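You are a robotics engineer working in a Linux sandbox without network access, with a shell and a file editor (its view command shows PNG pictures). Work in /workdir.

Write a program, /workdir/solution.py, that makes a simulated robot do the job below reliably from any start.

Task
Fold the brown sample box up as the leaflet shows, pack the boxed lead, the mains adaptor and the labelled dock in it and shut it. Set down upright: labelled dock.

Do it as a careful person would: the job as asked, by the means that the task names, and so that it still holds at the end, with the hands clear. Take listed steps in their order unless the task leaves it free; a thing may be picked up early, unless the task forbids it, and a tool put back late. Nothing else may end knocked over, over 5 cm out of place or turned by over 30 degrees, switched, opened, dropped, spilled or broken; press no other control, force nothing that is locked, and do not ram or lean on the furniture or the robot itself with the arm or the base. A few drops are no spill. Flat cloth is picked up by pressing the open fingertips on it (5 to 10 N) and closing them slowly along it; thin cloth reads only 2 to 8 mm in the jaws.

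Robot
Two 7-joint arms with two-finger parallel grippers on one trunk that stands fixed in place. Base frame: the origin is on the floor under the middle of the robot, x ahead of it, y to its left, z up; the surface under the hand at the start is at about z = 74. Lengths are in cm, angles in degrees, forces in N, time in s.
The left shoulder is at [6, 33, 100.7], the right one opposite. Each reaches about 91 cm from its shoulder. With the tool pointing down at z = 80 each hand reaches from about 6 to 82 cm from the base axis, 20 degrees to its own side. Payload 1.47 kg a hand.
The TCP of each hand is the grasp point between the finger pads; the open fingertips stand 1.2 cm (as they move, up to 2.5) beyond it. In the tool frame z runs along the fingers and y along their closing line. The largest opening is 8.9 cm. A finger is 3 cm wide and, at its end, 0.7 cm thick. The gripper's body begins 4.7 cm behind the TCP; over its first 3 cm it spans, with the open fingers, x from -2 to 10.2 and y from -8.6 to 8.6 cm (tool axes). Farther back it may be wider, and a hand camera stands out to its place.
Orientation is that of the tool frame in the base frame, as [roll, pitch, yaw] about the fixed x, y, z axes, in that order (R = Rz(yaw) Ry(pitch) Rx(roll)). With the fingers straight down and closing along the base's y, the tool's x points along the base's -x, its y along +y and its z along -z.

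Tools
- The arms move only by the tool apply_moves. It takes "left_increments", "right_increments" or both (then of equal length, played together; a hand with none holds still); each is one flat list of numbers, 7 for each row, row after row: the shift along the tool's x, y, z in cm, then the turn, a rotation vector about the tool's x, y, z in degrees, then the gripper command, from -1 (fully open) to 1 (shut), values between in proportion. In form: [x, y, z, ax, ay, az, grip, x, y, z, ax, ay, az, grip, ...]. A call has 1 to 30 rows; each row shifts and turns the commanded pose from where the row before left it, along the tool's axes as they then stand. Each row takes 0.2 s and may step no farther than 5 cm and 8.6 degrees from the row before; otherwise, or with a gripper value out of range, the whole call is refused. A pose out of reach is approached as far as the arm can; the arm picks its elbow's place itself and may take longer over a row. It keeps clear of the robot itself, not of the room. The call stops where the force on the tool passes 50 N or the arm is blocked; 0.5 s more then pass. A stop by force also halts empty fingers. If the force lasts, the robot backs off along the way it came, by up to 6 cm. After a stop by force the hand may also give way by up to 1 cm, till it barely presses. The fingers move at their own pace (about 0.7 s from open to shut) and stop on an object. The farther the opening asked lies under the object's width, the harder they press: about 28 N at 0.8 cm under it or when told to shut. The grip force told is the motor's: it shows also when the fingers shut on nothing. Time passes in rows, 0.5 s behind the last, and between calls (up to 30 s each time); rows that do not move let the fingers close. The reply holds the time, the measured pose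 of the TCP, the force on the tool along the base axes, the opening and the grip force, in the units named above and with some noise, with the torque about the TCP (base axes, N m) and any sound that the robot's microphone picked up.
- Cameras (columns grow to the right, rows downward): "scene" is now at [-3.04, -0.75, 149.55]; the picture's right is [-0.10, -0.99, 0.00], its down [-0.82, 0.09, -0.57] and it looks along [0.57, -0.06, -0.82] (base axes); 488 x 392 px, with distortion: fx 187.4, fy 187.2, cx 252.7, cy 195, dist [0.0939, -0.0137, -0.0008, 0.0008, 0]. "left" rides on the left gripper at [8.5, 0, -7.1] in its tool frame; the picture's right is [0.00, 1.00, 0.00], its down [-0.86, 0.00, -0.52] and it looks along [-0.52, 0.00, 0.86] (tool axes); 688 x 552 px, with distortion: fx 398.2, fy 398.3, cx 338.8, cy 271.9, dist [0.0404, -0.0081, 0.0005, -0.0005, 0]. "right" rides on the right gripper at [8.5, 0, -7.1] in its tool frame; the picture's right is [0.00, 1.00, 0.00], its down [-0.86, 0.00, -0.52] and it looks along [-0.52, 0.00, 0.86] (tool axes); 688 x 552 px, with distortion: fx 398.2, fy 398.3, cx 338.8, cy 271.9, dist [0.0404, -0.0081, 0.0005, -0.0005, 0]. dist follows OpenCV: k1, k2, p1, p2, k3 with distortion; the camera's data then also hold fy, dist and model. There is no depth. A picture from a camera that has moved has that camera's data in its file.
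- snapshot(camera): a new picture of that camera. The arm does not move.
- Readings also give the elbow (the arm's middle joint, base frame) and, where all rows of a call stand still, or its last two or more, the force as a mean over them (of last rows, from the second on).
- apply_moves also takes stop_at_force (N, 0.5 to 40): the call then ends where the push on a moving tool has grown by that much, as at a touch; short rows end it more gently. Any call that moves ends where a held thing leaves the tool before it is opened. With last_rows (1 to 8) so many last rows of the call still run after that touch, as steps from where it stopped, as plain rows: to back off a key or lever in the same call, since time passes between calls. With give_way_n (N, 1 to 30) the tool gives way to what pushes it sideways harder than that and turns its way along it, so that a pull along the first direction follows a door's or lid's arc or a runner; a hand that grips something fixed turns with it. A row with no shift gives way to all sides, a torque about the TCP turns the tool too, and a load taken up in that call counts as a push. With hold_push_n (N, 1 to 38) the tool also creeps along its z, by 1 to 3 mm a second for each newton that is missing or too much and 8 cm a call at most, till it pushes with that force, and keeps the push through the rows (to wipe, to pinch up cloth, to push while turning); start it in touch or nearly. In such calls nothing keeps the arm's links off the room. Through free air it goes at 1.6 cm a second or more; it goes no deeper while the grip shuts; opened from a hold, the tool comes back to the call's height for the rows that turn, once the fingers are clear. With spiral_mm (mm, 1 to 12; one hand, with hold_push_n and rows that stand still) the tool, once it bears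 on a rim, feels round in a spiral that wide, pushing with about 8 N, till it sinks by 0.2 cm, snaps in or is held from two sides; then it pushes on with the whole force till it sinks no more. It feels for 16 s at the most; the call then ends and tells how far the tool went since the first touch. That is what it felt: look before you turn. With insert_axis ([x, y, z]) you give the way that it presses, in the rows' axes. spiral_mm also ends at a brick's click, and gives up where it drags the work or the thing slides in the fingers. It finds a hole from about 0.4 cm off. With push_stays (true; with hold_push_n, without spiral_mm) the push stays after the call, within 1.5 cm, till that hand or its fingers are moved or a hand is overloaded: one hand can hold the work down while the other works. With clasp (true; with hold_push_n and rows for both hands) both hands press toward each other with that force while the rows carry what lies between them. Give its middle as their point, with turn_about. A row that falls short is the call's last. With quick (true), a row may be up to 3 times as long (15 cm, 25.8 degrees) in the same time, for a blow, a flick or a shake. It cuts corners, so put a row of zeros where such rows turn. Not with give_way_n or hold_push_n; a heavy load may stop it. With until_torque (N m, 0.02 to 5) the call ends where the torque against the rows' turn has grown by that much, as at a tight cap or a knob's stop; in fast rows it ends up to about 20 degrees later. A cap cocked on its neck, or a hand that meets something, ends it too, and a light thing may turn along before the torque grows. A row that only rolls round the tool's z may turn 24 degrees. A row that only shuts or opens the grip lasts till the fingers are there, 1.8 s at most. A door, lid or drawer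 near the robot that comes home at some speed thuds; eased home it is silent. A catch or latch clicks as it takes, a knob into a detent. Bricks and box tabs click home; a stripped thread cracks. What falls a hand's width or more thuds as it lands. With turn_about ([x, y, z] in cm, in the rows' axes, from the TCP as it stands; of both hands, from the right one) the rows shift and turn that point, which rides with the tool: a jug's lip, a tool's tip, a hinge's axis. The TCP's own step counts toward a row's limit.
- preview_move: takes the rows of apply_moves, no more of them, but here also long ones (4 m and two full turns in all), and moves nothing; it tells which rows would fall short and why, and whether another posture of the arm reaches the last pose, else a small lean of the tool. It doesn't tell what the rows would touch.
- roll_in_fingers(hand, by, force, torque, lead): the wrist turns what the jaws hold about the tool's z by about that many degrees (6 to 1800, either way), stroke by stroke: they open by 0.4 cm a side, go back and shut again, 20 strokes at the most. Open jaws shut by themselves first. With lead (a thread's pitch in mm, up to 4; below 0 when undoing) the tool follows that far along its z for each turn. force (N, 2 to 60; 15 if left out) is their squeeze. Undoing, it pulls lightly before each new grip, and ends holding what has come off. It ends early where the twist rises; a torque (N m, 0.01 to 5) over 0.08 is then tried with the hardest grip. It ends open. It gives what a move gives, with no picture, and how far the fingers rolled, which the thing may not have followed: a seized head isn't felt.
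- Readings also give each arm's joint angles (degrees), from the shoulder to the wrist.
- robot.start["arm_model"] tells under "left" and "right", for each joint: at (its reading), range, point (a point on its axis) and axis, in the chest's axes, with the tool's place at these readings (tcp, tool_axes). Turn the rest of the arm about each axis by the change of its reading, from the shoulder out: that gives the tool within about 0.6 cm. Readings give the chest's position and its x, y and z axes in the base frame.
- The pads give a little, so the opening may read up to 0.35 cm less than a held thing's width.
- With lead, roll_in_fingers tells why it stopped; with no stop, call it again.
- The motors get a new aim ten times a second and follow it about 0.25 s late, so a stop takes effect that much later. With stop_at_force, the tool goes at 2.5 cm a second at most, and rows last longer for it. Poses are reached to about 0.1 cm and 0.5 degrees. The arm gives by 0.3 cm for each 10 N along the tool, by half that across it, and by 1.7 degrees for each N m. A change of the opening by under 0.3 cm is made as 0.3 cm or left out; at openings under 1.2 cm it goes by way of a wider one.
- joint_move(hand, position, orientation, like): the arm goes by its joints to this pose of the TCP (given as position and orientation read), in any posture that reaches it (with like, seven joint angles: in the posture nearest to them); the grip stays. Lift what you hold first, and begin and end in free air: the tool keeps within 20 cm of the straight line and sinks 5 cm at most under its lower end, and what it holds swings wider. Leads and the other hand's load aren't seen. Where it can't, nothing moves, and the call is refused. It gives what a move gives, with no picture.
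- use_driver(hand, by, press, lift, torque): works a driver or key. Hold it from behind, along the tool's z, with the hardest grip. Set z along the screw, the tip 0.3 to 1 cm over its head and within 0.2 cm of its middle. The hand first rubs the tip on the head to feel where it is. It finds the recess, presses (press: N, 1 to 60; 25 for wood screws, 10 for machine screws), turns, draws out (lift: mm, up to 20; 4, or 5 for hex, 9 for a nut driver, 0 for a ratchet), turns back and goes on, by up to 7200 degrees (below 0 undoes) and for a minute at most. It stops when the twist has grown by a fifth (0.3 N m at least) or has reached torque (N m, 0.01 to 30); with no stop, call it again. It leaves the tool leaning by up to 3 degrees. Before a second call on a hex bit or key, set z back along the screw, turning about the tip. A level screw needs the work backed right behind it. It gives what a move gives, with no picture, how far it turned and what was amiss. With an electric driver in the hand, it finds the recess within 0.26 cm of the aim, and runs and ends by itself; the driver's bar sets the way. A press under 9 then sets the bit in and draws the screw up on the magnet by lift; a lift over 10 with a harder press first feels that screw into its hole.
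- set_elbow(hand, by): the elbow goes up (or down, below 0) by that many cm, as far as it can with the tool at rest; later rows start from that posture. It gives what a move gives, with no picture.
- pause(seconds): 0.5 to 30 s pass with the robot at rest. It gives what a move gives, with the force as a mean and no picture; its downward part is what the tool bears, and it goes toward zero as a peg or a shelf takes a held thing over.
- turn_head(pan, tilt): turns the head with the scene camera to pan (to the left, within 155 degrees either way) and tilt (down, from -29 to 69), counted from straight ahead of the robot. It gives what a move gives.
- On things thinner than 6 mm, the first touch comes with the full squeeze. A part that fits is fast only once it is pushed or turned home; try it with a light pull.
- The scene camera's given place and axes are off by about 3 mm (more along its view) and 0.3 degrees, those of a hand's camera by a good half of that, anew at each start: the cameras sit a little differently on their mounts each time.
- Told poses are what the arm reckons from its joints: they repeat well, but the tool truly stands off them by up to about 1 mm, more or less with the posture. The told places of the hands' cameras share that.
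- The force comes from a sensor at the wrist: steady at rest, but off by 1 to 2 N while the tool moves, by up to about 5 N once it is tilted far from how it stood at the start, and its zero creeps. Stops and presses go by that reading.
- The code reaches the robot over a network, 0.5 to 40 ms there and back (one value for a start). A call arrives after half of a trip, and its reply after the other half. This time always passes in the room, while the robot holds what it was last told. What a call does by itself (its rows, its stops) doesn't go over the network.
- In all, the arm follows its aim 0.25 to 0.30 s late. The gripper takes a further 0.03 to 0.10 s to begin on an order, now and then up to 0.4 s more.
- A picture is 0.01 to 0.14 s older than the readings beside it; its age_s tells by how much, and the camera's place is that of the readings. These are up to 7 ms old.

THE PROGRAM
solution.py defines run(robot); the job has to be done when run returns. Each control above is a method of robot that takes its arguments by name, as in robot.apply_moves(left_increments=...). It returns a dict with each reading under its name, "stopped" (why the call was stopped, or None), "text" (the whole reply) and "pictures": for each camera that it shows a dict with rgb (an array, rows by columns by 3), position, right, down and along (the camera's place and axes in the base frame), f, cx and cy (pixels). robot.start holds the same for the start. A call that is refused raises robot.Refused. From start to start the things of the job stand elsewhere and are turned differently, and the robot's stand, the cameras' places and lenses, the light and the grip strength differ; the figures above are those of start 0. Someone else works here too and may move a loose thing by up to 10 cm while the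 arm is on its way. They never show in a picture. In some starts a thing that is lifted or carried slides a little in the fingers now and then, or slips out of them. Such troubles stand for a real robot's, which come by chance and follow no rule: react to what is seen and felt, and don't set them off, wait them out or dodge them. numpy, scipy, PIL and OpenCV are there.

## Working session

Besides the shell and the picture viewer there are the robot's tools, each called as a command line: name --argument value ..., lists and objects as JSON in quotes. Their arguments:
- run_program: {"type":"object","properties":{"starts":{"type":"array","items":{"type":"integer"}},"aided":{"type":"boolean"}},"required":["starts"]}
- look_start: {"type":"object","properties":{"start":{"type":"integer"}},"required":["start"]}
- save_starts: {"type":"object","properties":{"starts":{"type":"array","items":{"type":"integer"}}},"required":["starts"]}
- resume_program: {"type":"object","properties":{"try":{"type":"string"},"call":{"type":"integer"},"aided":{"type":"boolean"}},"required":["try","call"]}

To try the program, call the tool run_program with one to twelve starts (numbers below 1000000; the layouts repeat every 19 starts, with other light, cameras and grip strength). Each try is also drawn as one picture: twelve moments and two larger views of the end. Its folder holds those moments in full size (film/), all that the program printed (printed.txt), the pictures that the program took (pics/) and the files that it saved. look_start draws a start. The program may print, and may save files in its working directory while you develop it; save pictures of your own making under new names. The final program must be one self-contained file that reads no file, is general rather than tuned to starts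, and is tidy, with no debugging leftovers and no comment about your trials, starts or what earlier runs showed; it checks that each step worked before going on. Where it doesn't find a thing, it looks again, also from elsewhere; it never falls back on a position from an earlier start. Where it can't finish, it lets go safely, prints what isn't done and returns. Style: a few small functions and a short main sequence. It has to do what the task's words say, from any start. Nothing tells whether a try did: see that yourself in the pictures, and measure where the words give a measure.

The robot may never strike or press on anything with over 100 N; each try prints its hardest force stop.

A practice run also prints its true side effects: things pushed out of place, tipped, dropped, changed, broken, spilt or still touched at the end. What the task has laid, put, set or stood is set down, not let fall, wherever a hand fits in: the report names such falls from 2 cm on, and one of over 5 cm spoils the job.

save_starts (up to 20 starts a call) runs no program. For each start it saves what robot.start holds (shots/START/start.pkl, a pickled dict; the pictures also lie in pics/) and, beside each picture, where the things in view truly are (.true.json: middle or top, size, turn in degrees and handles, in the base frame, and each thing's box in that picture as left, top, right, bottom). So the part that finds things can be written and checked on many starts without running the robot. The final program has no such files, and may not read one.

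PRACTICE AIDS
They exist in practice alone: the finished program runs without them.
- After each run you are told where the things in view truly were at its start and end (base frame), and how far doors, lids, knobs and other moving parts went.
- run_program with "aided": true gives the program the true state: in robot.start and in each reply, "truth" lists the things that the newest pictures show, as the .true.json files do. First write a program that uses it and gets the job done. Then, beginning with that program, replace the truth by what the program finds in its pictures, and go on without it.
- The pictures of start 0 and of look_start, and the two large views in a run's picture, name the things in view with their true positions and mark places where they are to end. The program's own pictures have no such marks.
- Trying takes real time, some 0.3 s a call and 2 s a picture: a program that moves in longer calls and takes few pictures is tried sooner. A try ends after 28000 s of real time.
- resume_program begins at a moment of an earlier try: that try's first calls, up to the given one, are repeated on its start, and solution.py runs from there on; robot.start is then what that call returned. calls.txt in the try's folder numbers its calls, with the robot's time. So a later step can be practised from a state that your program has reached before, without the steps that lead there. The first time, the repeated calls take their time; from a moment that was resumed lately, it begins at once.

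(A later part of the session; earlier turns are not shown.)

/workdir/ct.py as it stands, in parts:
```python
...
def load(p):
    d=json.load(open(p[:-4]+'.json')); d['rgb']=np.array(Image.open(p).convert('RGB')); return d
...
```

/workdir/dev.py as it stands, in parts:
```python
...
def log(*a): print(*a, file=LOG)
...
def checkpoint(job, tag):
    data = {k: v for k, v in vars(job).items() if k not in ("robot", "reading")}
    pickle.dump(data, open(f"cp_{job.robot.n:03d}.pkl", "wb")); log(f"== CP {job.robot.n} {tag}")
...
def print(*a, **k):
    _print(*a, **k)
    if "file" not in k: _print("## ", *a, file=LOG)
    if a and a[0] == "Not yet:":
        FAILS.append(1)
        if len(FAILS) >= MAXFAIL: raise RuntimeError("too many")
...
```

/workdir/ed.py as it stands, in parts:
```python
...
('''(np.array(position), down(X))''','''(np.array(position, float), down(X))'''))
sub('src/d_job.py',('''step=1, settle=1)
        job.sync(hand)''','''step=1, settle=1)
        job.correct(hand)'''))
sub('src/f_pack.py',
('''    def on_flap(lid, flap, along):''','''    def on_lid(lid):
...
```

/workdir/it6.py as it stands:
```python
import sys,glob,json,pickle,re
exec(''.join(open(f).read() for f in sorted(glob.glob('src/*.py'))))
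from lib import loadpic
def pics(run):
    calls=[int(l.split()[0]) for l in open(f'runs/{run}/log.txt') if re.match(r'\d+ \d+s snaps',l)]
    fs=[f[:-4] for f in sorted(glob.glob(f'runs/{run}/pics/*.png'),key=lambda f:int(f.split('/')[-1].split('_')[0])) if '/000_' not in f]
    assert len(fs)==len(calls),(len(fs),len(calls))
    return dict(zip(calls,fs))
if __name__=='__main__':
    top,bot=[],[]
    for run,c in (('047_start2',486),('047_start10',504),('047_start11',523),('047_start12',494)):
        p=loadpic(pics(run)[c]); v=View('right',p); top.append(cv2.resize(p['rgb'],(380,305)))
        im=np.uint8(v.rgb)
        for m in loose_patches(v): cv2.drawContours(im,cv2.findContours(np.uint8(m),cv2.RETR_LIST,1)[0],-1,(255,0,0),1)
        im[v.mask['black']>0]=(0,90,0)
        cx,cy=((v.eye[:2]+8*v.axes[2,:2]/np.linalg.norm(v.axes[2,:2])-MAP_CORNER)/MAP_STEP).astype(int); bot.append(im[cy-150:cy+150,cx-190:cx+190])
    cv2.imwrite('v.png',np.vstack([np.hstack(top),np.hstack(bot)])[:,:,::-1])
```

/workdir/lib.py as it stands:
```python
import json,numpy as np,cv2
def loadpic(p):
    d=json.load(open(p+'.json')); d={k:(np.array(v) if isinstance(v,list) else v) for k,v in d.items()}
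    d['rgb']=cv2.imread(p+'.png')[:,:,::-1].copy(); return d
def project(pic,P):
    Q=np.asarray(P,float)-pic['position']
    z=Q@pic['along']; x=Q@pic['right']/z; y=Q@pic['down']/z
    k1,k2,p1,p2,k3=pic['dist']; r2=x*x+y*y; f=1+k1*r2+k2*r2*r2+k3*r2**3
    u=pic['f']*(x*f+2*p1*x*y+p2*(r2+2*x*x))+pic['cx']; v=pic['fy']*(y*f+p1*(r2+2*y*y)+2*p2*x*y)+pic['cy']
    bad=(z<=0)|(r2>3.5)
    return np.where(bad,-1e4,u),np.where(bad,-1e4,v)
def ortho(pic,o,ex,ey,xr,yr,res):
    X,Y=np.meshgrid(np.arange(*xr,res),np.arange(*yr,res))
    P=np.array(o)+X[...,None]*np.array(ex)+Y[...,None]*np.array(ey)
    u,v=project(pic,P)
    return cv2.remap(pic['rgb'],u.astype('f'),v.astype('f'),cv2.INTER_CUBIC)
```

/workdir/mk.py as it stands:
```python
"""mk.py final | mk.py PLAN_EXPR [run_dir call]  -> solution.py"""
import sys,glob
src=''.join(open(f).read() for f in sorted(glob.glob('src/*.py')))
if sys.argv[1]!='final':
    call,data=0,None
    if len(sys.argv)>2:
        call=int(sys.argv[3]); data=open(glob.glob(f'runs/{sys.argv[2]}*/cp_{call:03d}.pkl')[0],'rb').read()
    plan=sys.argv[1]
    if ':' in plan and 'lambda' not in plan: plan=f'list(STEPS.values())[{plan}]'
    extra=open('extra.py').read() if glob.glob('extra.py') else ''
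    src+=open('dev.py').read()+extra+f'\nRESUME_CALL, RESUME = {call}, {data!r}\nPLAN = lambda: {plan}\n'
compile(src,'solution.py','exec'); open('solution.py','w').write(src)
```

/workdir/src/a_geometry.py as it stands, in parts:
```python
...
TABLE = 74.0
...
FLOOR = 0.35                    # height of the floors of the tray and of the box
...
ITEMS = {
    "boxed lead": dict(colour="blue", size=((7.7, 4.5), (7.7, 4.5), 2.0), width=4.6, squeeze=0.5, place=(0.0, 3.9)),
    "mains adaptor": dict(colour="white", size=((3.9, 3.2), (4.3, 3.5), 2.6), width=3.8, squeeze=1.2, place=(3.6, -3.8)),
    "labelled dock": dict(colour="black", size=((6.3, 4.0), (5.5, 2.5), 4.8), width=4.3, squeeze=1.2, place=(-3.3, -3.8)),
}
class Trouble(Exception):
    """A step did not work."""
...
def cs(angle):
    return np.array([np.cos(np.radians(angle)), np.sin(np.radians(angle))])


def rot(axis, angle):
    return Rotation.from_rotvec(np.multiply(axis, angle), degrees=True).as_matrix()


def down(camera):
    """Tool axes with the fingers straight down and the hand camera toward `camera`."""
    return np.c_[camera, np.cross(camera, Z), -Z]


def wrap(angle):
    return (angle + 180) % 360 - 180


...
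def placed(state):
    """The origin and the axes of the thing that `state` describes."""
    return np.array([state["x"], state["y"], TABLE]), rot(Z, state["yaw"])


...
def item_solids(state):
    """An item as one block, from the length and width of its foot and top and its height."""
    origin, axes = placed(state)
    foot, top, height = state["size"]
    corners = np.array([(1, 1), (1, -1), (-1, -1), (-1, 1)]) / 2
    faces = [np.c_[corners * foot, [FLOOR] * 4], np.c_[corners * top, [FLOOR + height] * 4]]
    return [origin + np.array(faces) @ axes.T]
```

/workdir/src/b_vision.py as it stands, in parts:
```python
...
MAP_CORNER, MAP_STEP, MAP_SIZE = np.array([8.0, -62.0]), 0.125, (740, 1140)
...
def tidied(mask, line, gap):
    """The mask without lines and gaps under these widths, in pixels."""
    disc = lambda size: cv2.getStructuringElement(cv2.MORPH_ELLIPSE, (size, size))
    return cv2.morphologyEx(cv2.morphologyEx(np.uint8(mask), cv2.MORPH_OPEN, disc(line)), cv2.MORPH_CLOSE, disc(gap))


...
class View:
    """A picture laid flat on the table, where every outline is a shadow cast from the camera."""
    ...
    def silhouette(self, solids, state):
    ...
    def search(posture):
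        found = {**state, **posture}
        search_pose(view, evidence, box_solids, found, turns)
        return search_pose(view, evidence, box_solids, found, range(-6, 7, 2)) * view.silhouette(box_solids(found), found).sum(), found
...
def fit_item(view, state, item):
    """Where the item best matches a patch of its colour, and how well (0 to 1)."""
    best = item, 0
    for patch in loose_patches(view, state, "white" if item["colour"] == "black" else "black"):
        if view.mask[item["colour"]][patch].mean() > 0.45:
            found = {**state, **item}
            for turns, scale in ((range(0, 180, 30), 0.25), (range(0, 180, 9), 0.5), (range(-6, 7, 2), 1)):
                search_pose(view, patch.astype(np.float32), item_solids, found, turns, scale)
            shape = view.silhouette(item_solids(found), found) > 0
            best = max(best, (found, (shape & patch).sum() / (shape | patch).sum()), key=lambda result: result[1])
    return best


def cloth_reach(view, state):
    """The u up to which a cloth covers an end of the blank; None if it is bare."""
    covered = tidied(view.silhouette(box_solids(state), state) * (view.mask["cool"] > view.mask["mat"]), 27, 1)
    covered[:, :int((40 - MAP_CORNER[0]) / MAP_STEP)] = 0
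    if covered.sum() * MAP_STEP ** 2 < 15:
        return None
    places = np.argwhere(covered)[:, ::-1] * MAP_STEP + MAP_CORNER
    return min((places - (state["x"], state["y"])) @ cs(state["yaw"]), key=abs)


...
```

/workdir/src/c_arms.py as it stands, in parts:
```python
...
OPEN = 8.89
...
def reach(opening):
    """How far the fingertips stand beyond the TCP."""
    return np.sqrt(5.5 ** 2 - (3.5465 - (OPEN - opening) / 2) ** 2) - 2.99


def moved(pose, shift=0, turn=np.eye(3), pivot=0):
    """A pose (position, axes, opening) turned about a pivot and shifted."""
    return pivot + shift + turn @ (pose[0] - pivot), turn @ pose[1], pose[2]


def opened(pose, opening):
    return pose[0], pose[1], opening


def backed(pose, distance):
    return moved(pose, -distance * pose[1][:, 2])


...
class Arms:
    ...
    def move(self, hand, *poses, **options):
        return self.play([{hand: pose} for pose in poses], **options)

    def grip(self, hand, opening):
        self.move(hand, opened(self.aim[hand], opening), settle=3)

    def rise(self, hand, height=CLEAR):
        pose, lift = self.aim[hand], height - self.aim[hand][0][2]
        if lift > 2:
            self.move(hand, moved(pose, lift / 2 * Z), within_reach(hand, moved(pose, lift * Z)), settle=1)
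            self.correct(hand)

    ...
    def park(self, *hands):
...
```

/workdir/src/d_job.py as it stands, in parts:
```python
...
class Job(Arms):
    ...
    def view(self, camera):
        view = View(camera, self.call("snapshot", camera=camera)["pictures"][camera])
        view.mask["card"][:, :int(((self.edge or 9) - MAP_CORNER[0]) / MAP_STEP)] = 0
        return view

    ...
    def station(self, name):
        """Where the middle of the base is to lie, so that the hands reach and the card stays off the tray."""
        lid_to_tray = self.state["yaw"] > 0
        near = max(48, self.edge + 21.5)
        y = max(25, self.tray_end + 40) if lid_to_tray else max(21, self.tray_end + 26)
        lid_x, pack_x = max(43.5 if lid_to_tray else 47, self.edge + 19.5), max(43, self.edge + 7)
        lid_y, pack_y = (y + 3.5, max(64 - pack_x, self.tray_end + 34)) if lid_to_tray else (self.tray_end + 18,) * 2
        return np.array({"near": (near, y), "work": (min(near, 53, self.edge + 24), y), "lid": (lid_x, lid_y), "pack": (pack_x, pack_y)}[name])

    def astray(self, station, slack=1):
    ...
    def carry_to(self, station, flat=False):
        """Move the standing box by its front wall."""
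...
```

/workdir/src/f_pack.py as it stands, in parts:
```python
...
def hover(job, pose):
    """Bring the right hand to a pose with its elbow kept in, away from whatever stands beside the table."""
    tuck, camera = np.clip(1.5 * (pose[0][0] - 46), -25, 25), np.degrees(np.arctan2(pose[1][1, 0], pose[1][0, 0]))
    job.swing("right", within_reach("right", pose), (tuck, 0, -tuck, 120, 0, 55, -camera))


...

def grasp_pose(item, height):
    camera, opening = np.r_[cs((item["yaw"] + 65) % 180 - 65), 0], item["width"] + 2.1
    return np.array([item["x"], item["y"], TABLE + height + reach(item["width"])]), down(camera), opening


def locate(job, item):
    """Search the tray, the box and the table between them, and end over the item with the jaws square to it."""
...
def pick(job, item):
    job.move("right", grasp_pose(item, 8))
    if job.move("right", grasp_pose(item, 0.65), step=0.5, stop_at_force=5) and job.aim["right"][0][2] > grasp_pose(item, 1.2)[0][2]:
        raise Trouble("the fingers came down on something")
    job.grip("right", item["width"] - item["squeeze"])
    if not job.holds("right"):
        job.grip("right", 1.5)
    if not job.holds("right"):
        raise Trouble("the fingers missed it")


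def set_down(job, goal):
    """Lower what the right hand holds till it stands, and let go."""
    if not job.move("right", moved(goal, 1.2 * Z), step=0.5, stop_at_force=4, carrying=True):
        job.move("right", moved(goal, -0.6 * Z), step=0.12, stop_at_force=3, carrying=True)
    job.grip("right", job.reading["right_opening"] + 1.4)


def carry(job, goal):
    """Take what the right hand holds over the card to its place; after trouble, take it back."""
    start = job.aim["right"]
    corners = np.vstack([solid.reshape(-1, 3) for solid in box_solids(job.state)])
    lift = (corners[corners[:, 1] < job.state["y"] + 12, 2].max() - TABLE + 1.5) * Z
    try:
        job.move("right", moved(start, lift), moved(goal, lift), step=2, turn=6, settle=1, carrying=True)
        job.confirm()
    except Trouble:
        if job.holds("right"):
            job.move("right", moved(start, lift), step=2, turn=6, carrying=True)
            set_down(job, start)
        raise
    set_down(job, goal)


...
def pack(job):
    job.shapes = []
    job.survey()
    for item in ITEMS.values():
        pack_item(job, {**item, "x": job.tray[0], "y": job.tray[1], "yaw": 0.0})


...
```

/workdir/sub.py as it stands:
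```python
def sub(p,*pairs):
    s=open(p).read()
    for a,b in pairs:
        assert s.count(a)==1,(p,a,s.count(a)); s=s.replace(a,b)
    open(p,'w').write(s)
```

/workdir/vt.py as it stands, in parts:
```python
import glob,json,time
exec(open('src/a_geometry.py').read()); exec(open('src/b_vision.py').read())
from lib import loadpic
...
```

```bash
cd /workdir; python3 - <<'E'
import pickle,glob
s=pickle.load(open(glob.glob('shots/*/start.pkl')[0],'rb'))
print(s['arm_model']['right']['range'])
E
cat > lb.py <<'E'
# label statistics on past dock sightings
exec(open('it6.py').read().split("if __name__")[0])
from multiprocessing import Pool
def one(run):
    try: P=pics(run)
    except Exception as e: return []
    out=[]; L=open(f'runs/{run}/log.txt').read().split('\n'); n=0
    fits=sorted(glob.glob(f'runs/{run}/fit_*.pkl'))
    for l in L:
        if re.match(r'\d+ \d+s',l): n=int(l.split()[0])
        m=re.match(r'\s+ITEM (labelled dock) score (\S+) \((.*?)\) \(\[(.*?)\], (.*?), (.*?)\)',l)
        if m:
            fs=[f for f in fits if int(f[-7:-4])<=n]
            if not fs: continue
            st=pickle.load(open(fs[-1],'rb'))['after']
            v=View('right',loadpic(P[n])); t=np.array(eval(m[4])); o=eval(m[3])
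            s,sc=fit_item(v,st,{**ITEMS[m[1]],'x':o[0],'y':o[1],'yaw':0.,'fallen':False})
            if sc<0.55: out.append(f"{run} {n} unseen {sc:.2f}"); continue
            top=item_solids(s)[0][1]; face=v.silhouette([np.array([top,top])],s)>0
            k=MAP_STEP**2*((v.eye[2]-top[0,2])/(v.eye[2]-TABLE))**2
            lv=v.rgb[face].max(1)
            out.append(f"{run} {n} sc {sc:.2f} tilt {m[6]} eye {v.eye[2]-TABLE:.0f} white {v.mask['white'][face].sum()*k:.2f} notdim {(1-v.mask['dim'][face]).sum()*k:.2f} cool&notdim {((1-v.mask['dim'])*v.mask['cool']*(1-v.mask['mat']))[face].sum()*k:.2f} med {np.median(lv):.0f} p95 {np.percentile(lv,95):.0f}")
    return out
with Pool(6) as p:
    for o in p.map(one,[r[5:] for a in sys.argv[1:] for r in sorted(glob.glob(f'runs/{a}*'))]): print('\n'.join(o)) if o else 0
E
python3 lb.py 055 059 064 | cut -c1-140
```

```text
[[-175.0, 175.0], [-116.0, 118.0], [-175.0, 175.0], [-3.0, 181.0], [-175.0, 175.0], [-95.0, 178.0], [-175.0, 175.0]]
055_start0 431 sc 0.87 tilt 0 eye 37 white 2.02 notdim 3.96 cool&notdim 2.49 med 51 p95 219
055_start0 433 sc 0.95 tilt 0 eye 26 white 1.83 notdim 2.72 cool&notdim 1.99 med 35 p95 216
055_start0 445 sc 0.83 tilt 0 eye 27 white 0.31 notdim 1.95 cool&notdim 0.36 med 38 p95 91
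055_start10 503 sc 0.92 tilt 0 eye 37 white 1.98 notdim 3.20 cool&notdim 2.35 med 46 p95 213
055_start10 505 sc 0.95 tilt 0 eye 26 white 1.80 notdim 2.35 cool&notdim 2.00 med 34 p95 217
055_start10 515 sc 0.87 tilt 0 eye 27 white 1.86 notdim 2.18 cool&notdim 2.14 med 39 p95 183
055_start11 520 sc 0.88 tilt 0 eye 37 white 1.81 notdim 2.60 cool&notdim 2.15 med 47 p95 211
055_start11 522 sc 0.95 tilt 0 eye 26 white 1.52 notdim 2.14 cool&notdim 1.63 med 31 p95 200
055_start11 534 sc 0.80 tilt 0 eye 27 white 0.14 notdim 1.82 cool&notdim 0.30 med 33 p95 86
055_start11 539 unseen 0.00
055_start11 543 sc 0.75 tilt 0 eye 37 white 1.56 notdim 2.03 cool&notdim 1.88 med 40 p95 196
055_start11 545 sc 0.81 tilt 0 eye 26 white 0.14 notdim 2.23 cool&notdim 0.31 med 32 p95 88
055_start11 550 unseen 0.00
055_start11 554 unseen 0.00
055_start11 558 unseen 0.00
055_start11 565 unseen 0.00
055_start11 569 sc 0.73 tilt 0 eye 38 white 1.00 notdim 2.06 cool&notdim 1.14 med 33 p95 156
055_start11 571 sc 0.80 tilt 0 eye 26 white 0.12 notdim 2.16 cool&notdim 0.28 med 32 p95 85
055_start11 582 sc 0.86 tilt 0 eye 27 white 1.43 notdim 2.16 cool&notdim 1.73 med 33 p95 185
055_start11 587 unseen 0.00
055_start11 591 sc 0.74 tilt 0 eye 37 white 0.99 notdim 1.67 cool&notdim 1.12 med 36 p95 184
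055_start11 593 sc 0.86 tilt 0 eye 26 white 1.44 notdim 2.41 cool&notdim 1.67 med 32 p95 161
055_start11 604 sc 0.79 tilt 0 eye 27 white 0.00 notdim 1.91 cool&notdim 0.01 med 30 p95 80
055_start11 609 unseen 0.00
055_start11 613 sc 0.76 tilt 0 eye 37 white 1.26 notdim 1.88 cool&notdim 1.50 med 32 p95 187
055_start11 615 sc 0.80 tilt 0 eye 26 white 0.38 notdim 2.02 cool&notdim 0.49 med 37 p95 98
055_start11 626 sc 0.86 tilt 0 eye 27 white 1.40 notdim 2.26 cool&notdim 1.70 med 31 p95 175
055_start12 441 sc 0.91 tilt 0 eye 37 white 1.96 notdim 2.79 cool&notdim 2.49 med 57 p95 214
055_start12 443 sc 0.96 tilt 0 eye 26 white 1.77 notdim 2.15 cool&notdim 1.93 med 39 p95 217
055_start12 454 sc 0.83 tilt 0 eye 27 white 0.49 notdim 1.85 cool&notdim 0.51 med 35 p95 76
055_start16 438 sc 0.94 tilt 0 eye 37 white 1.56 notdim 2.15 cool&notdim 1.94 med 33 p95 167
055_start16 440 sc 0.92 tilt 0 eye 26 white 1.60 notdim 3.08 cool&notdim 1.92 med 35 p95 200
055_start16 452 sc 0.72 tilt 0 eye 27 white 1.35 notdim 3.77 cool&notdim 1.86 med 40 p95 180
055_start2 457 sc 0.92 tilt 0 eye 37 white 2.21 notdim 4.14 cool&notdim 3.07 med 50 p95 181
055_start2 459 sc 0.91 tilt 0 eye 26 white 1.83 notdim 3.40 cool&notdim 2.22 med 42 p95 178
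055_start2 472 sc 0.89 tilt 0 eye 37 white 1.95 notdim 3.56 cool&notdim 2.43 med 48 p95 188
055_start2 474 sc 0.90 tilt 0 eye 26 white 1.77 notdim 3.88 cool&notdim 2.22 med 46 p95 182
055_start2 485 sc 0.76 tilt 0 eye 27 white 1.51 notdim 3.98 cool&notdim 1.89 med 33 p95 175
055_start4 445 sc 0.83 tilt 0 eye 38 white 1.83 notdim 2.73 cool&notdim 2.17 med 41 p95 178
055_start4 447 sc 0.86 tilt 0 eye 26 white 1.64 notdim 3.50 cool&notdim 2.11 med 38 p95 178
055_start4 459 sc 0.73 tilt 0 eye 27 white 1.38 notdim 3.76 cool&notdim 1.57 med 30 p95 146
055_start5 481 sc 0.88 tilt 0 eye 37 white 1.91 notdim 3.37 cool&notdim 2.23 med 37 p95 189
055_start5 483 sc 0.84 tilt 0 eye 26 white 1.83 notdim 6.11 cool&notdim 2.38 med 59 p95 240
055_start5 495 sc 0.91 tilt 0 eye 27 white 1.79 notdim 2.30 cool&notdim 2.13 med 42 p95 219
059_start22 433 sc 0.88 tilt 0 eye 37 white 1.92 notdim 3.61 cool&notdim 2.44 med 42 p95 188
059_start22 435 sc 0.96 tilt 0 eye 26 white 1.87 notdim 2.84 cool&notdim 2.16 med 36 p95 198
059_start22 447 sc 0.81 tilt 0 eye 27 white 0.32 notdim 2.10 cool&notdim 0.34 med 36 p95 89
059_start26 413 sc 0.88 tilt 0 eye 37 white 1.91 notdim 2.80 cool&notdim 2.30 med 51 p95 222
059_start26 415 sc 0.92 tilt 0 eye 26 white 1.85 notdim 3.43 cool&notdim 2.34 med 48 p95 223
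059_start26 427 sc 0.71 tilt 0 eye 27 white 1.35 notdim 2.97 cool&notdim 1.71 med 41 p95 188
059_start30 495 sc 0.93 tilt 0 eye 37 white 1.90 notdim 2.60 cool&notdim 2.29 med 41 p95 183
059_start30 497 sc 0.95 tilt 0 eye 26 white 1.71 notdim 2.35 cool&notdim 1.89 med 31 p95 200
059_start30 509 sc 0.79 tilt 0 eye 27 white 0.24 notdim 2.79 cool&notdim 0.40 med 33 p95 86
059_start33 431 sc 0.87 tilt 0 eye 37 white 1.82 notdim 3.32 cool&notdim 2.20 med 33 p95 159
059_start33 433 sc 0.90 tilt 0 eye 26 white 1.72 notdim 3.73 cool&notdim 2.31 med 35 p95 177
059_start33 445 sc 0.72 tilt 0 eye 27 white 1.63 notdim 3.18 cool&notdim 1.74 med 26 p95 155
064_start105 508 sc 0.82 tilt 0 eye 37 white 1.94 notdim 3.15 cool&notdim 2.37 med 42 p95 190
064_start105 510 sc 0.96 tilt 0 eye 26 white 1.76 notdim 2.82 cool&notdim 1.95 med 23 p95 159
064_start105 523 sc 0.93 tilt 0 eye 37 white 1.86 notdim 2.78 cool&notdim 2.34 med 40 p95 180
064_start105 525 sc 0.95 tilt 0 eye 26 white 1.84 notdim 2.33 cool&notdim 1.87 med 28 p95 176
064_start105 538 unseen 0.00
064_start105 542 sc 0.80 tilt 0 eye 37 white 0.77 notdim 3.43 cool&notdim 0.95 med 34 p95 104
064_start105 544 sc 0.82 tilt 0 eye 26 white 0.76 notdim 3.27 cool&notdim 0.86 med 30 p95 100
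064_start105 554 sc 0.90 tilt 0 eye 27 white 0.00 notdim 0.76 cool&notdim 0.20 med 29 p95 57
064_start106 502 sc 0.91 tilt 0 eye 37 white 1.41 notdim 2.80 cool&notdim 2.35 med 69 p95 247
064_start106 504 sc 0.94 tilt 0 eye 26 white 1.83 notdim 2.38 cool&notdim 2.05 med 42 p95 247
064_start106 516 sc 0.85 tilt 0 eye 27 white 0.39 notdim 1.91 cool&notdim 0.53 med 45 p95 116
064_start107 436 sc 0.91 tilt 0 eye 37 white 1.94 notdim 3.05 cool&notdim 2.41 med 43 p95 178
064_start107 438 sc 0.95 tilt 0 eye 26 white 1.68 notdim 2.59 cool&notdim 1.93 med 30 p95 191
064_start107 450 sc 0.81 tilt 0 eye 27 white 0.12 notdim 2.07 cool&notdim 0.31 med 31 p95 74
064_start108 478 sc 0.85 tilt 0 eye 37 white 1.70 notdim 2.98 cool&notdim 2.03 med 35 p95 197
064_start108 480 sc 0.93 tilt 0 eye 26 white 1.54 notdim 3.71 cool&notdim 2.01 med 33 p95 190
064_start108 492 sc 0.87 tilt 0 eye 27 white 1.50 notdim 2.09 cool&notdim 1.81 med 35 p95 197
064_start109 431 sc 0.91 tilt 0 eye 37 white 1.99 notdim 3.63 cool&notdim 2.39 med 49 p95 210
064_start109 433 sc 0.93 tilt 0 eye 26 white 1.93 notdim 3.56 cool&notdim 2.43 med 40 p95 198
064_start109 445 sc 0.72 tilt 0 eye 27 white 1.72 notdim 3.72 cool&notdim 1.80 med 37 p95 183
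064_start98 432 sc 0.86 tilt 0 eye 37 white 2.02 notdim 3.74 cool&notdim 2.52 med 38 p95 173
064_start98 434 sc 0.94 tilt 0 eye 26 white 1.65 notdim 3.40 cool&notdim 1.78 med 27 p95 168
064_start98 446 sc 0.81 tilt 0 eye 27 white 0.19 notdim 2.26 cool&notdim 0.21 med 29 p95 72
```

```bash
cd /workdir; cp -r src src_067; python3 - <<'E'
from sub import sub
sub('src/a_geometry.py',
('''    """An item as one block, from the length and width of its foot and top and its height."""
    origin, axes = placed(state)
    foot, top, height = state["size"]
    corners = np.array([(1, 1), (1, -1), (-1, -1), (-1, 1)]) / 2
    faces = [np.c_[corners * foot, [FLOOR] * 4], np.c_[corners * top, [FLOOR + height] * 4]]
    return [origin + np.array(faces) @ axes.T]
''','''    """An item as one block, from the length and width of its foot and top and its height. Fallen, its top points along x."""
    origin, axes = placed(state)
    foot, top, height = state["size"]
    corners = np.array([(1, 1), (1, -1), (-1, -1), (-1, 1)]) / 2
    faces = np.array([np.c_[corners * foot, [-height / 2] * 4], np.c_[corners * top, [height / 2] * 4]])
    if state["fallen"]:
        faces = faces @ (rot(Y, 99) @ rot(Z, 90)).T
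    return [origin + (faces + (FLOOR - faces[..., 2].min()) * Z) @ axes.T]
'''))
sub('src/b_vision.py',
('''((range(0, 180, 30), 0.25), (range(0, 180, 9), 0.5), (range(-6, 7, 2), 1)):''',
 '''((range(0, 180, 30), 0.25), (range(0, 360 if item["fallen"] else 180, 9), 0.5), (range(-6, 7, 2), 1)):'''),
('''def cloth_reach(''','''def bare_spots(view):
    """The places on the mat with room for a hand to lie down to their right."""
    width, right, left = (int(size / MAP_STEP) for size in (17, 16, 5))
    room = cv2.erode(tidied(view.mask["mat"], 1, 25), np.ones((right + left, width), np.uint8), anchor=(width // 2, right), borderValue=0)
    return np.argwhere(room)[:, ::-1] * MAP_STEP + MAP_CORNER


def cloth_reach('''))
sub('src/f_pack.py',
('''def grasp_pose(item, height):
    camera, opening = np.r_[cs((item["yaw"] + 65) % 180 - 65), 0], item["width"] + 2.1
    return np.array([item["x"], item["y"], TABLE + height + reach(item["width"])]), down(camera), opening
''','''def width(item):
    return item["length" if item["fallen"] else "width"]


def grasp_pose(item, height):
    """Over the item; if it has fallen, at its ends and with the camera on the side of its top."""
    camera = np.r_[cs(item["yaw"] if item["fallen"] else (item["yaw"] + 65) % 180 - 65), 0]
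    place = np.array([item["x"], item["y"], TABLE + height + reach(width(item))]) + 0.8 * item["fallen"] * camera
    return place, down(camera), width(item) + 2.1
'''),
('''    job.grip("right", item["width"] - item["squeeze"])''','''    job.grip("right", width(item) - item["squeeze"])'''),
('''def carry(job, goal):
    """Take what the right hand holds over the card to its place; after trouble, take it back."""''',
'''def carry(job, *way):
    """Take what the right hand holds over the card and set it down at the end of the way; after trouble, take it back."""'''),
('''moved(start, lift), moved(goal, lift), step=2''','''*[moved(pose, lift) for pose in (start, *way)], step=2'''),
('''    set_down(job, goal)


def pack_item''','''    set_down(job, way[-1])


def stand_up(job, item):
    """Take the fallen dock to a bare place and tip it there over the edge of its foot."""
    job.park("right")
    spots = [spot for spot in bare_spots(job.view("scene")) if spot[1] > -14 and np.linalg.norm(spot - (6, -10)) < 66]
    if not spots:
        raise Trouble("there is no room to stand it up")
    x, y = min(spots, key=lambda spot: np.linalg.norm(spot - (50, -5)))
    job.grip("right", OPEN)
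    hover(job, grasp_pose(item, 17))
    pick(job, item)
    item.update(x=x, y=y, yaw=90)
    lying = opened(grasp_pose(item, 0.3), job.aim["right"][2])
    carry(job, lying, moved(lying, -0.4 * Z, rot(X, 70), np.array([x, y - 2.6, TABLE])))
    job.move("right", backed(job.aim["right"], 8), step=1.5)


def pack_item'''),
('''"yaw": 0.0})''','''"yaw": 0.0, "fallen": False})'''))
sub('src/a_geometry.py',('''width=4.3, squeeze=1.2, place=(-3.3, -3.8)''','''width=4.3, length=6.4, squeeze=1.2, place=(-3.3, -3.8)'''))
E
cat > extra.py <<'E'

def dock_truth(job):
    job.view("scene"); t = job.robot.T["labelled dock"]; log("   DOCK", t); return t
def shots(job, t):
    x, y = t["centre"][:2]
    job.park("right"); job.grip("right", OPEN)
    for dx, dy in ((0, 0), (0, -10)):
        hover(job, (np.array([x - 8 + dx, y + dy, TABLE + 28]), rot(Y, -20) @ down(X), OPEN)); job.view("right"); log("   SHOT", job.robot.T["labelled dock"])
    for a in (0, 45, 90, 135, -45, -90, -135):
        hover(job, (np.array([x, y, TABLE + 19]), down(np.r_[cs(a), 0]), OPEN)); job.view("right"); log("   SHOT", job.robot.T["labelled dock"])
def topple(job):
    item = {**ITEMS["labelled dock"], "x": job.tray[0], "y": job.tray[1], "yaw": 0.0, "fallen": False}
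    locate(job, item)
    item.update(fallen=True, yaw=wrap(item["yaw"] + 90))
    stand_up(job, item)
    job.park("right")
    t = dock_truth(job)
    checkpoint(job, "toppled")
    shots(job, t)
E
python3 mk.py '[topple]' 064_start98 427; ls runs/064_start98/cp_427.pkl
```

```text
runs/064_start98/cp_427.pkl
```

resume_program --try "runs/064_start98" --call 427 --aided true

```text
start 98: the program ran to its end; ended at 978 s after 11 calls; force stops 0; side effects: none; picture: runs/068_start98/film.png
truly, at the start (base frame, cm): brown sample box middle [47.6, 16.8, 74.1], turned -151.0 degrees; boxed lead middle [41.6, -42.3, 75.4], turned 121.0 degrees; brown sample box inside top [47.7, 16.6, 74.3], turned -151.0 degrees; mains adaptor middle [48.8, -38.3, 75.7], turned 116.0 degrees; labelled dock middle [56.3, -34.3, 76.8], turned 123.0 degrees; brown sample box back wall middle [53.3, 6.4, 74.1], turned to -0.0 degrees (shut 90.0, open 0.0); brown sample box right back ear middle [40.5, 0.0, 74.1], turned to 0.0 degrees (shut 90.0, open 0.0); brown sample box right side middle [35.0, 9.9, 74.1], turned to 0.0 degrees (shut 90.0, open 0.0); brown sample box lid middle [58.8, -3.4, 74.1], turned to 0.0 degrees (shut 90.0, open 0.0); brown sample box right lid wing middle [47.5, -10.1, 74.1], turned to 0.0 degrees (shut 90.0, open 0.0); brown sample box front wall middle [41.8, 27.1, 74.1], turned to -0.0 degrees (shut 90.0, open 0.0); brown sample box right front ear middle [29.6, 19.7, 74.1], turned to -0.0 degrees (shut 90.0, open 0.0); brown sample box left back ear middle [65.5, 13.9, 74.1], turned to 0.0 degrees (shut 90.0, open 0.0); brown sample box left side middle [60.1, 23.7, 74.1], turned to 0.0 degrees (shut 90.0, open 0.0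); brown sample box wall top middle [40.2, 30.2, 74.1], turned to -0.0 degrees (shut 90.0, open 0.0); brown sample box left lid wing middle [70.5, 2.6, 74.1], turned to 0.0 degrees (shut 90.0, open 0.0)
truly, at the end (base frame, cm): brown sample box middle [43.2, 21.0, 74.1], turned 180.0 degrees; boxed lead middle [47.0, 21.2, 75.3], turned -90.0 degrees; brown sample box inside top [43.1, 20.8, 74.3], turned 180.0 degrees; mains adaptor middle [39.1, 24.4, 75.6], turned -91.0 degrees; labelled dock middle [56.3, -34.3, 76.8], turned 123.0 degrees; yellow tray middle [48.8, -38.3, 74.6], turned 119.0 degrees; brown sample box lid flap middle [43.0, -8.4, 86.6], turned to 56.3 degrees (shut 90.0, open 0.0); brown sample box wall top middle [43.2, 29.3, 80.5], turned to 89.6 degrees (shut 90.0, open 0.0); brown sample box left lid wing middle [53.6, -0.1, 82.8], turned to 91.7 degrees (shut 90.0, open 0.0); brown sample box front wall middle [43.2, 29.6, 77.3], turned to 89.6 degrees (shut 90.0, open 0.0); brown sample box inner wall middle [43.2, 28.9, 77.4], turned to 89.8 degrees (shut 90.0, open 0.0); brown sample box lid middle [43.0, -0.7, 80.5], turned to -1.1 degrees (shut 90.0, open 0.0); brown sample box left front ear middle [51.4, 29.2, 77.3], turned to 89.6 degrees (shut 90.0, open 0.0); brown sample box right lid wing middle [32.3, 0.1, 82.8], turned to 89.5 degrees (shut 90.0, open 0.0); polishing cloth middle [84.4, -47.8, 76.2], its own corners [[84.2, -45.5, 74.3], [74.8, -48.6, 74.1], [86.6, -44.5, 79.1], [95.9, -49.1, 74.1]], 19% lying open
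truly, parts that move: brown sample box back wall turns from 90 (shut) to 0 (open) degrees: -0 at the start, -6.2 to 78.1 on the way, 26.6 at the end; brown sample box right back ear turns from 90 (shut) to 0 (open) degrees: 0 at the start, -53.7 to 143.8 on the way, 84 at the end; brown sample box right side turns from 90 (shut) to 0 (open) degrees: 0 at the start, 0 to 153.6 on the way, 89.7 at the end; brown sample box lid turns from 90 (shut) to 0 (open) degrees: 0 at the start, -1.3 to 3.7 on the way, -1.1 at the end; brown sample box right lid wing turns from 90 (shut) to 0 (open) degrees: 0 at the start, 0 to 152.3 on the way, 89.5 at the end; brown sample box front wall turns from 90 (shut) to 0 (open) degrees: -0 at the start, -0 to 90.6 on the way, 89.6 at the end; brown sample box right front ear turns from 90 (shut) to 0 (open) degrees: -0 at the start, -53.7 to 145.6 on the way, 89.6 at the end; brown sample box left back ear turns from 90 (shut) to 0 (open) degrees: 0 at the start, -31.6 to 142.8 on the way, 83.8 at the end
TROUBLE there is no room to stand it up
t=978 calls=438 (43.1,21.0,89.5) err(-0.1,-0.0,-0.5) tilt 0/0 fr=89/90 to=90/90 in=90/90 ba=26/27 fl=55/56 s+=90/90 w+=90/90 e++=85/90 e-+=85/84 s-=90/90 w-=92/92 e+-=86/90 e--=86/84
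```

```bash
cd /workdir; ls runs/068_start98/pics; cat > sp.py <<'E'
exec(open('it6.py').read().split("if __name__")[0])
ims=[]
for f in sys.argv[1:]:
    v=View('scene',loadpic(f[:-4])); im=np.uint8(v.rgb); m=tidied(v.mask['mat'],1,25)
    cv2.drawContours(im,cv2.findContours(m,cv2.RETR_LIST,1)[0],-1,(255,0,0),2)
    for p in bare_spots(v): c=((p-MAP_CORNER)/MAP_STEP).astype(int); im[c[1],c[0]]=(0,255,0)
    ims.append(cv2.resize(im.transpose(1,0,2)[::-1,::-1],None,fx=0.5,fy=0.5))
while len(ims)%2: ims.append(ims[0]*0)
cv2.imwrite('v.png',np.vstack([np.hstack(ims[i:i+2]) for i in range(0,len(ims),2)])[:,:,::-1])
E
python3 - <<'E'
import re,glob,subprocess
exec(open('it6.py').read().split("if __name__")[0])
fs=[]
for run in ('064_start98','064_start105','064_start106','064_start107','064_start108','064_start109'):
    L=open(f'runs/{run}/log.txt').read(); n=int(re.search(r'== CP (\d+) pack_item',L)[1]); P=pics(run)
    fs.append([f for c,f in P.items() if c<=n and 'scene' in f][-1]+'.png')
subprocess.run(['python3','sp.py',*fs])
E
```

```text
482_right.json
482_right.png
487_right.json
487_right.png
489_right.json
489_right.png
492_scene.json
492_scene.png
493_scene.json
493_scene.png
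```

View /workdir/v.png

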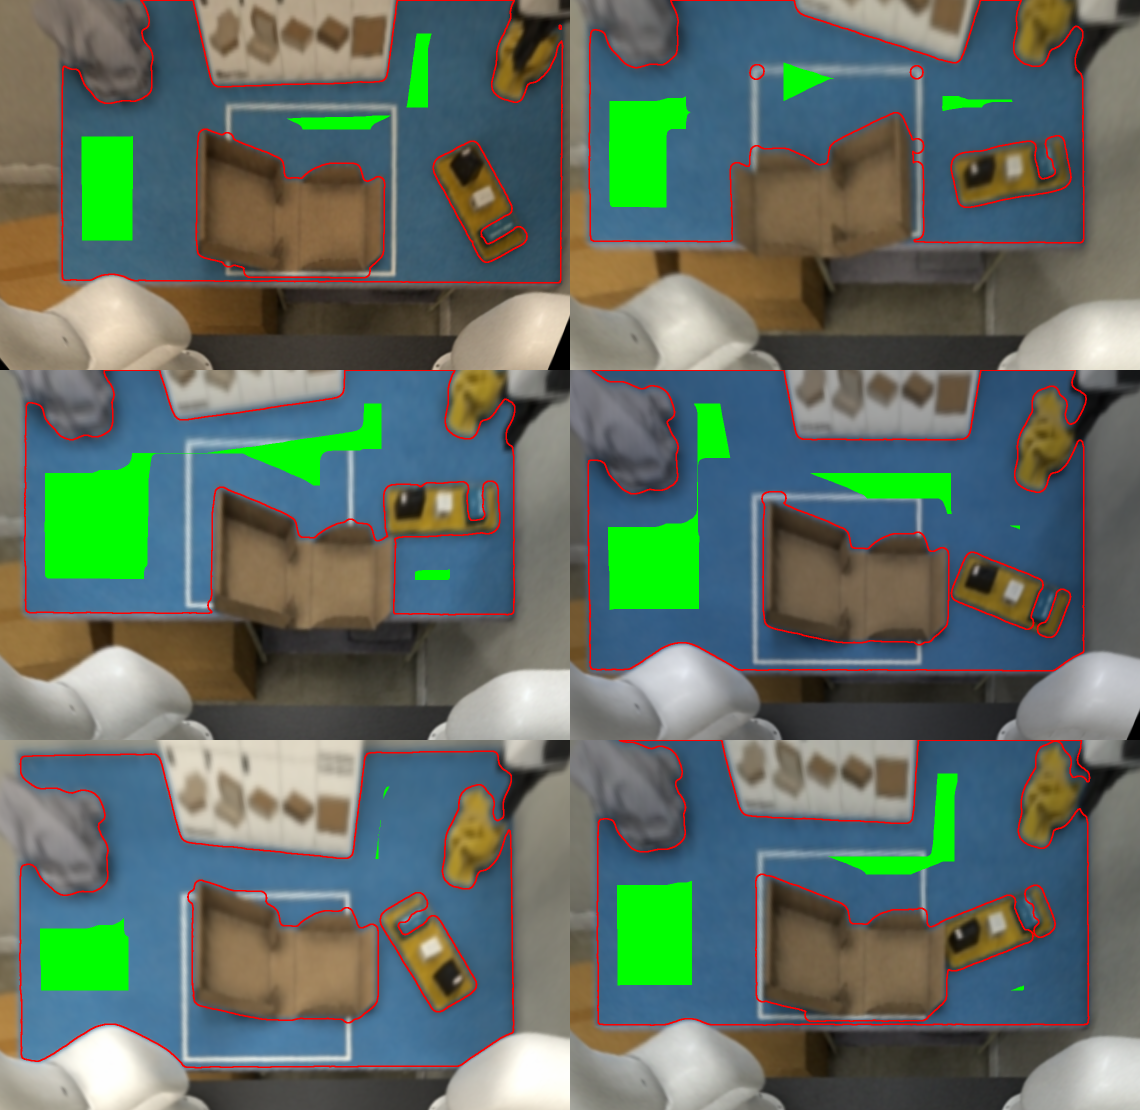

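```bash
cd /workdir; cp src_067/f_pack.py src/f_pack.py; cp src_067/b_vision.py src/b_vision.py; python3 - <<'E'
from sub import sub
sub('src/b_vision.py',
('''((range(0, 180, 30), 0.25), (range(0, 180, 9), 0.5), (range(-6, 7, 2), 1)):''',
 '''((range(0, 180, 30), 0.25), (range(0, 360 if item["fallen"] else 180, 9), 0.5), (range(-6, 7, 2), 1)):'''))
sub('src/d_job.py',
('''        return np.array({"near": (near, y), "work": (min(near, 53, self.edge + 24), y), "lid": (lid_x, lid_y), "pack": (pack_x, pack_y)}[name])
''','''        return np.array({"near": (near, y), "work": (min(near, 53, self.edge + 24), y), "lid": (lid_x, lid_y), "pack": (pack_x, pack_y),
                         "aside": (pack_x, self.tray[1] + (66 if lid_to_tray else 42))}[name])
'''))
sub('src/f_pack.py',
('''def grasp_pose(item, height):
    camera, opening = np.r_[cs((item["yaw"] + 65) % 180 - 65), 0], item["width"] + 2.1
    return np.array([item["x"], item["y"], TABLE + height + reach(item["width"])]), down(camera), opening
''','''def width(item):
    return item["length" if item["fallen"] else "width"]


def grasp_pose(item, height):
    """Over the item; one that has fallen is taken by its ends, higher up and with the camera on the side of its top."""
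    camera = np.r_[cs(item["yaw"] if item["fallen"] else (item["yaw"] + 65) % 180 - 65), 0]
    place = np.array([item["x"], item["y"], TABLE + height + reach(width(item))]) + 0.8 * item["fallen"] * (camera + Z)
    return place, down(camera), width(item) + 2.1
'''),
('''    job.grip("right", item["width"] - item["squeeze"])''','''    job.grip("right", width(item) - item["squeeze"])'''),
('''def pack_item''','''def tip_up(job):
    """Turn what the right hand holds till its top is nearly up, and let it settle on its foot."""
    lying = job.aim["right"]
    tipped = moved(lying, Z, rot(-lying[1][:, 1], -70), lying[0])
    job.move("right", moved(lying, 4 * Z), moved(tipped, 3 * Z), step=1.5, turn=5, carrying=True)
    set_down(job, tipped)
    job.move("right", backed(job.aim["right"], 8), step=1.5)


def stand_up(job, item):
    """Lay the fallen dock in the tray with its top to the right, make room for the arm and tip the dock up."""
    pick(job, item)
    job.rise("right", TABLE + 22)
    item.update(x=job.tray[0], y=job.tray[1], yaw=-90)
    hover(job, grasp_pose(item, 20))
    set_down(job, opened(grasp_pose(item, 0.6), job.aim["right"][2]))
    job.carry_to("aside")
    locate(job, item)
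    if item["fallen"] and abs(item["yaw"] + 90) < 25:
        pick(job, item)
        tip_up(job)


def pack_item'''),
('''"yaw": 0.0})''','''"yaw": 0.0, "fallen": False})'''))
exec(''.join(open(f).read() for f in sorted(__import__('glob').glob('src/*.py'))))
R=down(-Y); print(R, rot(-R[:,1],-70)@R)
E
python3 - <<'E'
from sub import sub
sub('/workdir/src/f_pack.py',('rot(-lying[1][:, 1], -70)','rot(lying[1][:, 1], 70)'))
E
cat > extra.py <<'E'

def dock_truth(job):
    job.view("scene"); t = job.robot.T["labelled dock"]; log("   DOCK", t); return t
def shots(job, t):
    x, y = t["centre"][:2]
    job.park("right"); job.grip("right", OPEN)
    for dx, dy in ((0, 0), (-8, 8)):
        hover(job, (np.array([x + dx, y + dy, TABLE + 28]), rot(Y, -20) @ down(X), OPEN)); job.view("right"); log("   SHOT", job.robot.T.get("labelled dock"))
    for a in (0, 45, 90, 135, -45, -90, -135):
        hover(job, (np.array([x, y, TABLE + 19]), down(np.r_[cs(a), 0]), OPEN)); job.view("right"); log("   SHOT", job.robot.T.get("labelled dock"))
def topple(job):
    item = {**ITEMS["labelled dock"], "x": job.tray[0], "y": job.tray[1], "yaw": 0.0, "fallen": False}
    locate(job, item)
    pick(job, item)
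    goal = (np.array([*job.tray, job.aim["right"][0][2]]), down(X), job.aim["right"][2])
    start = job.aim["right"]
    job.move("right", moved(start, 3 * Z), moved(goal, 3 * Z)); set_down(job, goal)
    job.carry_to("aside")
    locate(job, item)
    item.update(fallen=True, yaw=-90)
    hover(job, grasp_pose(item, 17))
    pick(job, item)
    tip_up(job)
    job.view("scene")
    job.park("right")
    t = dock_truth(job)
    checkpoint(job, "toppled")
    shots(job, t)
E
python3 mk.py '[topple]' 064_start98 427
```

```text
[[-0. -1. -0.]
 [-1.  0. -0.]
 [-0.  0. -1.]] [[ 0.         -1.          0.        ]
 [-0.34202014  0.         -0.93969262]
 [ 0.93969262  0.         -0.34202014]]
```

resume_program --try "runs/064_start98" --call 427 --aided true

```text
start 98: the program ran to its end; ended at 1041 s after 42 calls; force stops 0; side effects: none; picture: runs/069_start98/film.png
truly, at the start (base frame, cm): brown sample box middle [47.6, 16.8, 74.1], turned -151.0 degrees; boxed lead middle [41.6, -42.3, 75.4], turned 121.0 degrees; brown sample box inside top [47.7, 16.6, 74.3], turned -151.0 degrees; mains adaptor middle [48.8, -38.3, 75.7], turned 116.0 degrees; labelled dock middle [56.3, -34.3, 76.8], turned 123.0 degrees; brown sample box back wall middle [53.3, 6.4, 74.1], turned to -0.0 degrees (shut 90.0, open 0.0); brown sample box right back ear middle [40.5, 0.0, 74.1], turned to 0.0 degrees (shut 90.0, open 0.0); brown sample box right side middle [35.0, 9.9, 74.1], turned to 0.0 degrees (shut 90.0, open 0.0); brown sample box lid middle [58.8, -3.4, 74.1], turned to 0.0 degrees (shut 90.0, open 0.0); brown sample box right lid wing middle [47.5, -10.1, 74.1], turned to 0.0 degrees (shut 90.0, open 0.0); brown sample box front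 wall middle [41.8, 27.1, 74.1], turned to -0.0 degrees (shut 90.0, open 0.0); brown sample box right front ear middle [29.6, 19.7, 74.1], turned to -0.0 degrees (shut 90.0, open 0.0); brown sample box left back ear middle [65.5, 13.9, 74.1], turned to 0.0 degrees (shut 90.0, open 0.0); brown sample box left side middle [60.1, 23.7, 74.1], turned to 0.0 degrees (shut 90.0, open 0.0); brown sample box wall top middle [40.2, 30.2, 74.1], turned to -0.0 degrees (shut 90.0, open 0.0); brown sample box left lid wing middle [70.5, 2.6, 74.1], turned to 0.0 degrees (shut 90.0, open 0.0)
truly, at the end (base frame, cm): brown sample box middle [43.0, 26.4, 74.1], turned 180.0 degrees; boxed lead middle [46.9, 26.7, 75.3], turned -90.0 degrees; brown sample box inside top [43.0, 26.2, 74.3], turned 180.0 degrees; mains adaptor middle [39.0, 29.8, 75.6], turned -90.0 degrees; labelled dock middle [54.3, -35.8, 76.8], turned 90.0 degrees; yellow tray middle [48.9, -38.3, 74.6], turned 119.0 degrees; brown sample box wall top middle [43.1, 34.8, 80.5], turned to 88.8 degrees (shut 90.0, open 0.0); brown sample box front wall middle [43.1, 35.1, 77.3], turned to 89.6 degrees (shut 90.0, open 0.0); brown sample box inner wall middle [43.1, 34.4, 77.4], turned to 90.5 degrees (shut 90.0, open 0.0); polishing cloth middle [84.4, -47.8, 76.2], its own corners [[84.2, -45.5, 74.3], [74.8, -48.6, 74.1], [86.6, -44.5, 79.1], [95.9, -49.1, 74.1]], 19% lying open; brown sample box lid flap middle [43.0, -3.0, 86.6], turned to 56.3 degrees (shut 90.0, open 0.0); brown sample box right side middle [31.9, 26.4, 77.3], turned to 89.7 degrees (shut 90.0, open 0.0); brown sample box left side middle [54.2, 26.4, 77.3], turned to 89.6 degrees (shut 90.0, open 0.0)
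truly, parts that move: brown sample box back wall turns from 90 (shut) to 0 (open) degrees: -0 at the start, -0 to 26.6 on the way, 26.5 at the end; brown sample box right back ear turns from 90 (shut) to 0 (open) degrees: 0 at the start, 0 to 84 on the way, 83.9 at the end; brown sample box right side turns from 90 (shut) to 0 (open) degrees: 0 at the start, 0 to 89.7 on the way, 89.7 at the end; brown sample box lid turns from 90 (shut) to 0 (open) degrees: 0 at the start, -1.3 to 0 on the way, -1.3 at the end; brown sample box right lid wing turns from 90 (shut) to 0 (open) degrees: 0 at the start, 0 to 89.5 on the way, 89.5 at the end; brown sample box front wall turns from 90 (shut) to 0 (open) degrees: -0 at the start, -0 to 89.6 on the way, 89.6 at the end; brown sample box right front ear turns from 90 (shut) to 0 (open) degrees: -0 at the start, -0 to 89.6 on the way, 89.6 at the end; brown sample box left back ear turns from 90 (shut) to 0 (open) degrees: 0 at the start, 0 to 83.8 on the way, 83.8 at the end
TROUBLE the fingers missed it
t=1041 calls=469 (43.0,26.4,89.9) err(-0.0,0.0,-0.1) tilt 0/0 fr=89/90 to=90/89 in=90/90 ba=25/26 fl=55/56 s+=90/90 w+=90/90 e++=85/90 e-+=85/84 s-=90/90 w-=91/92 e+-=86 e--=86/84
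```

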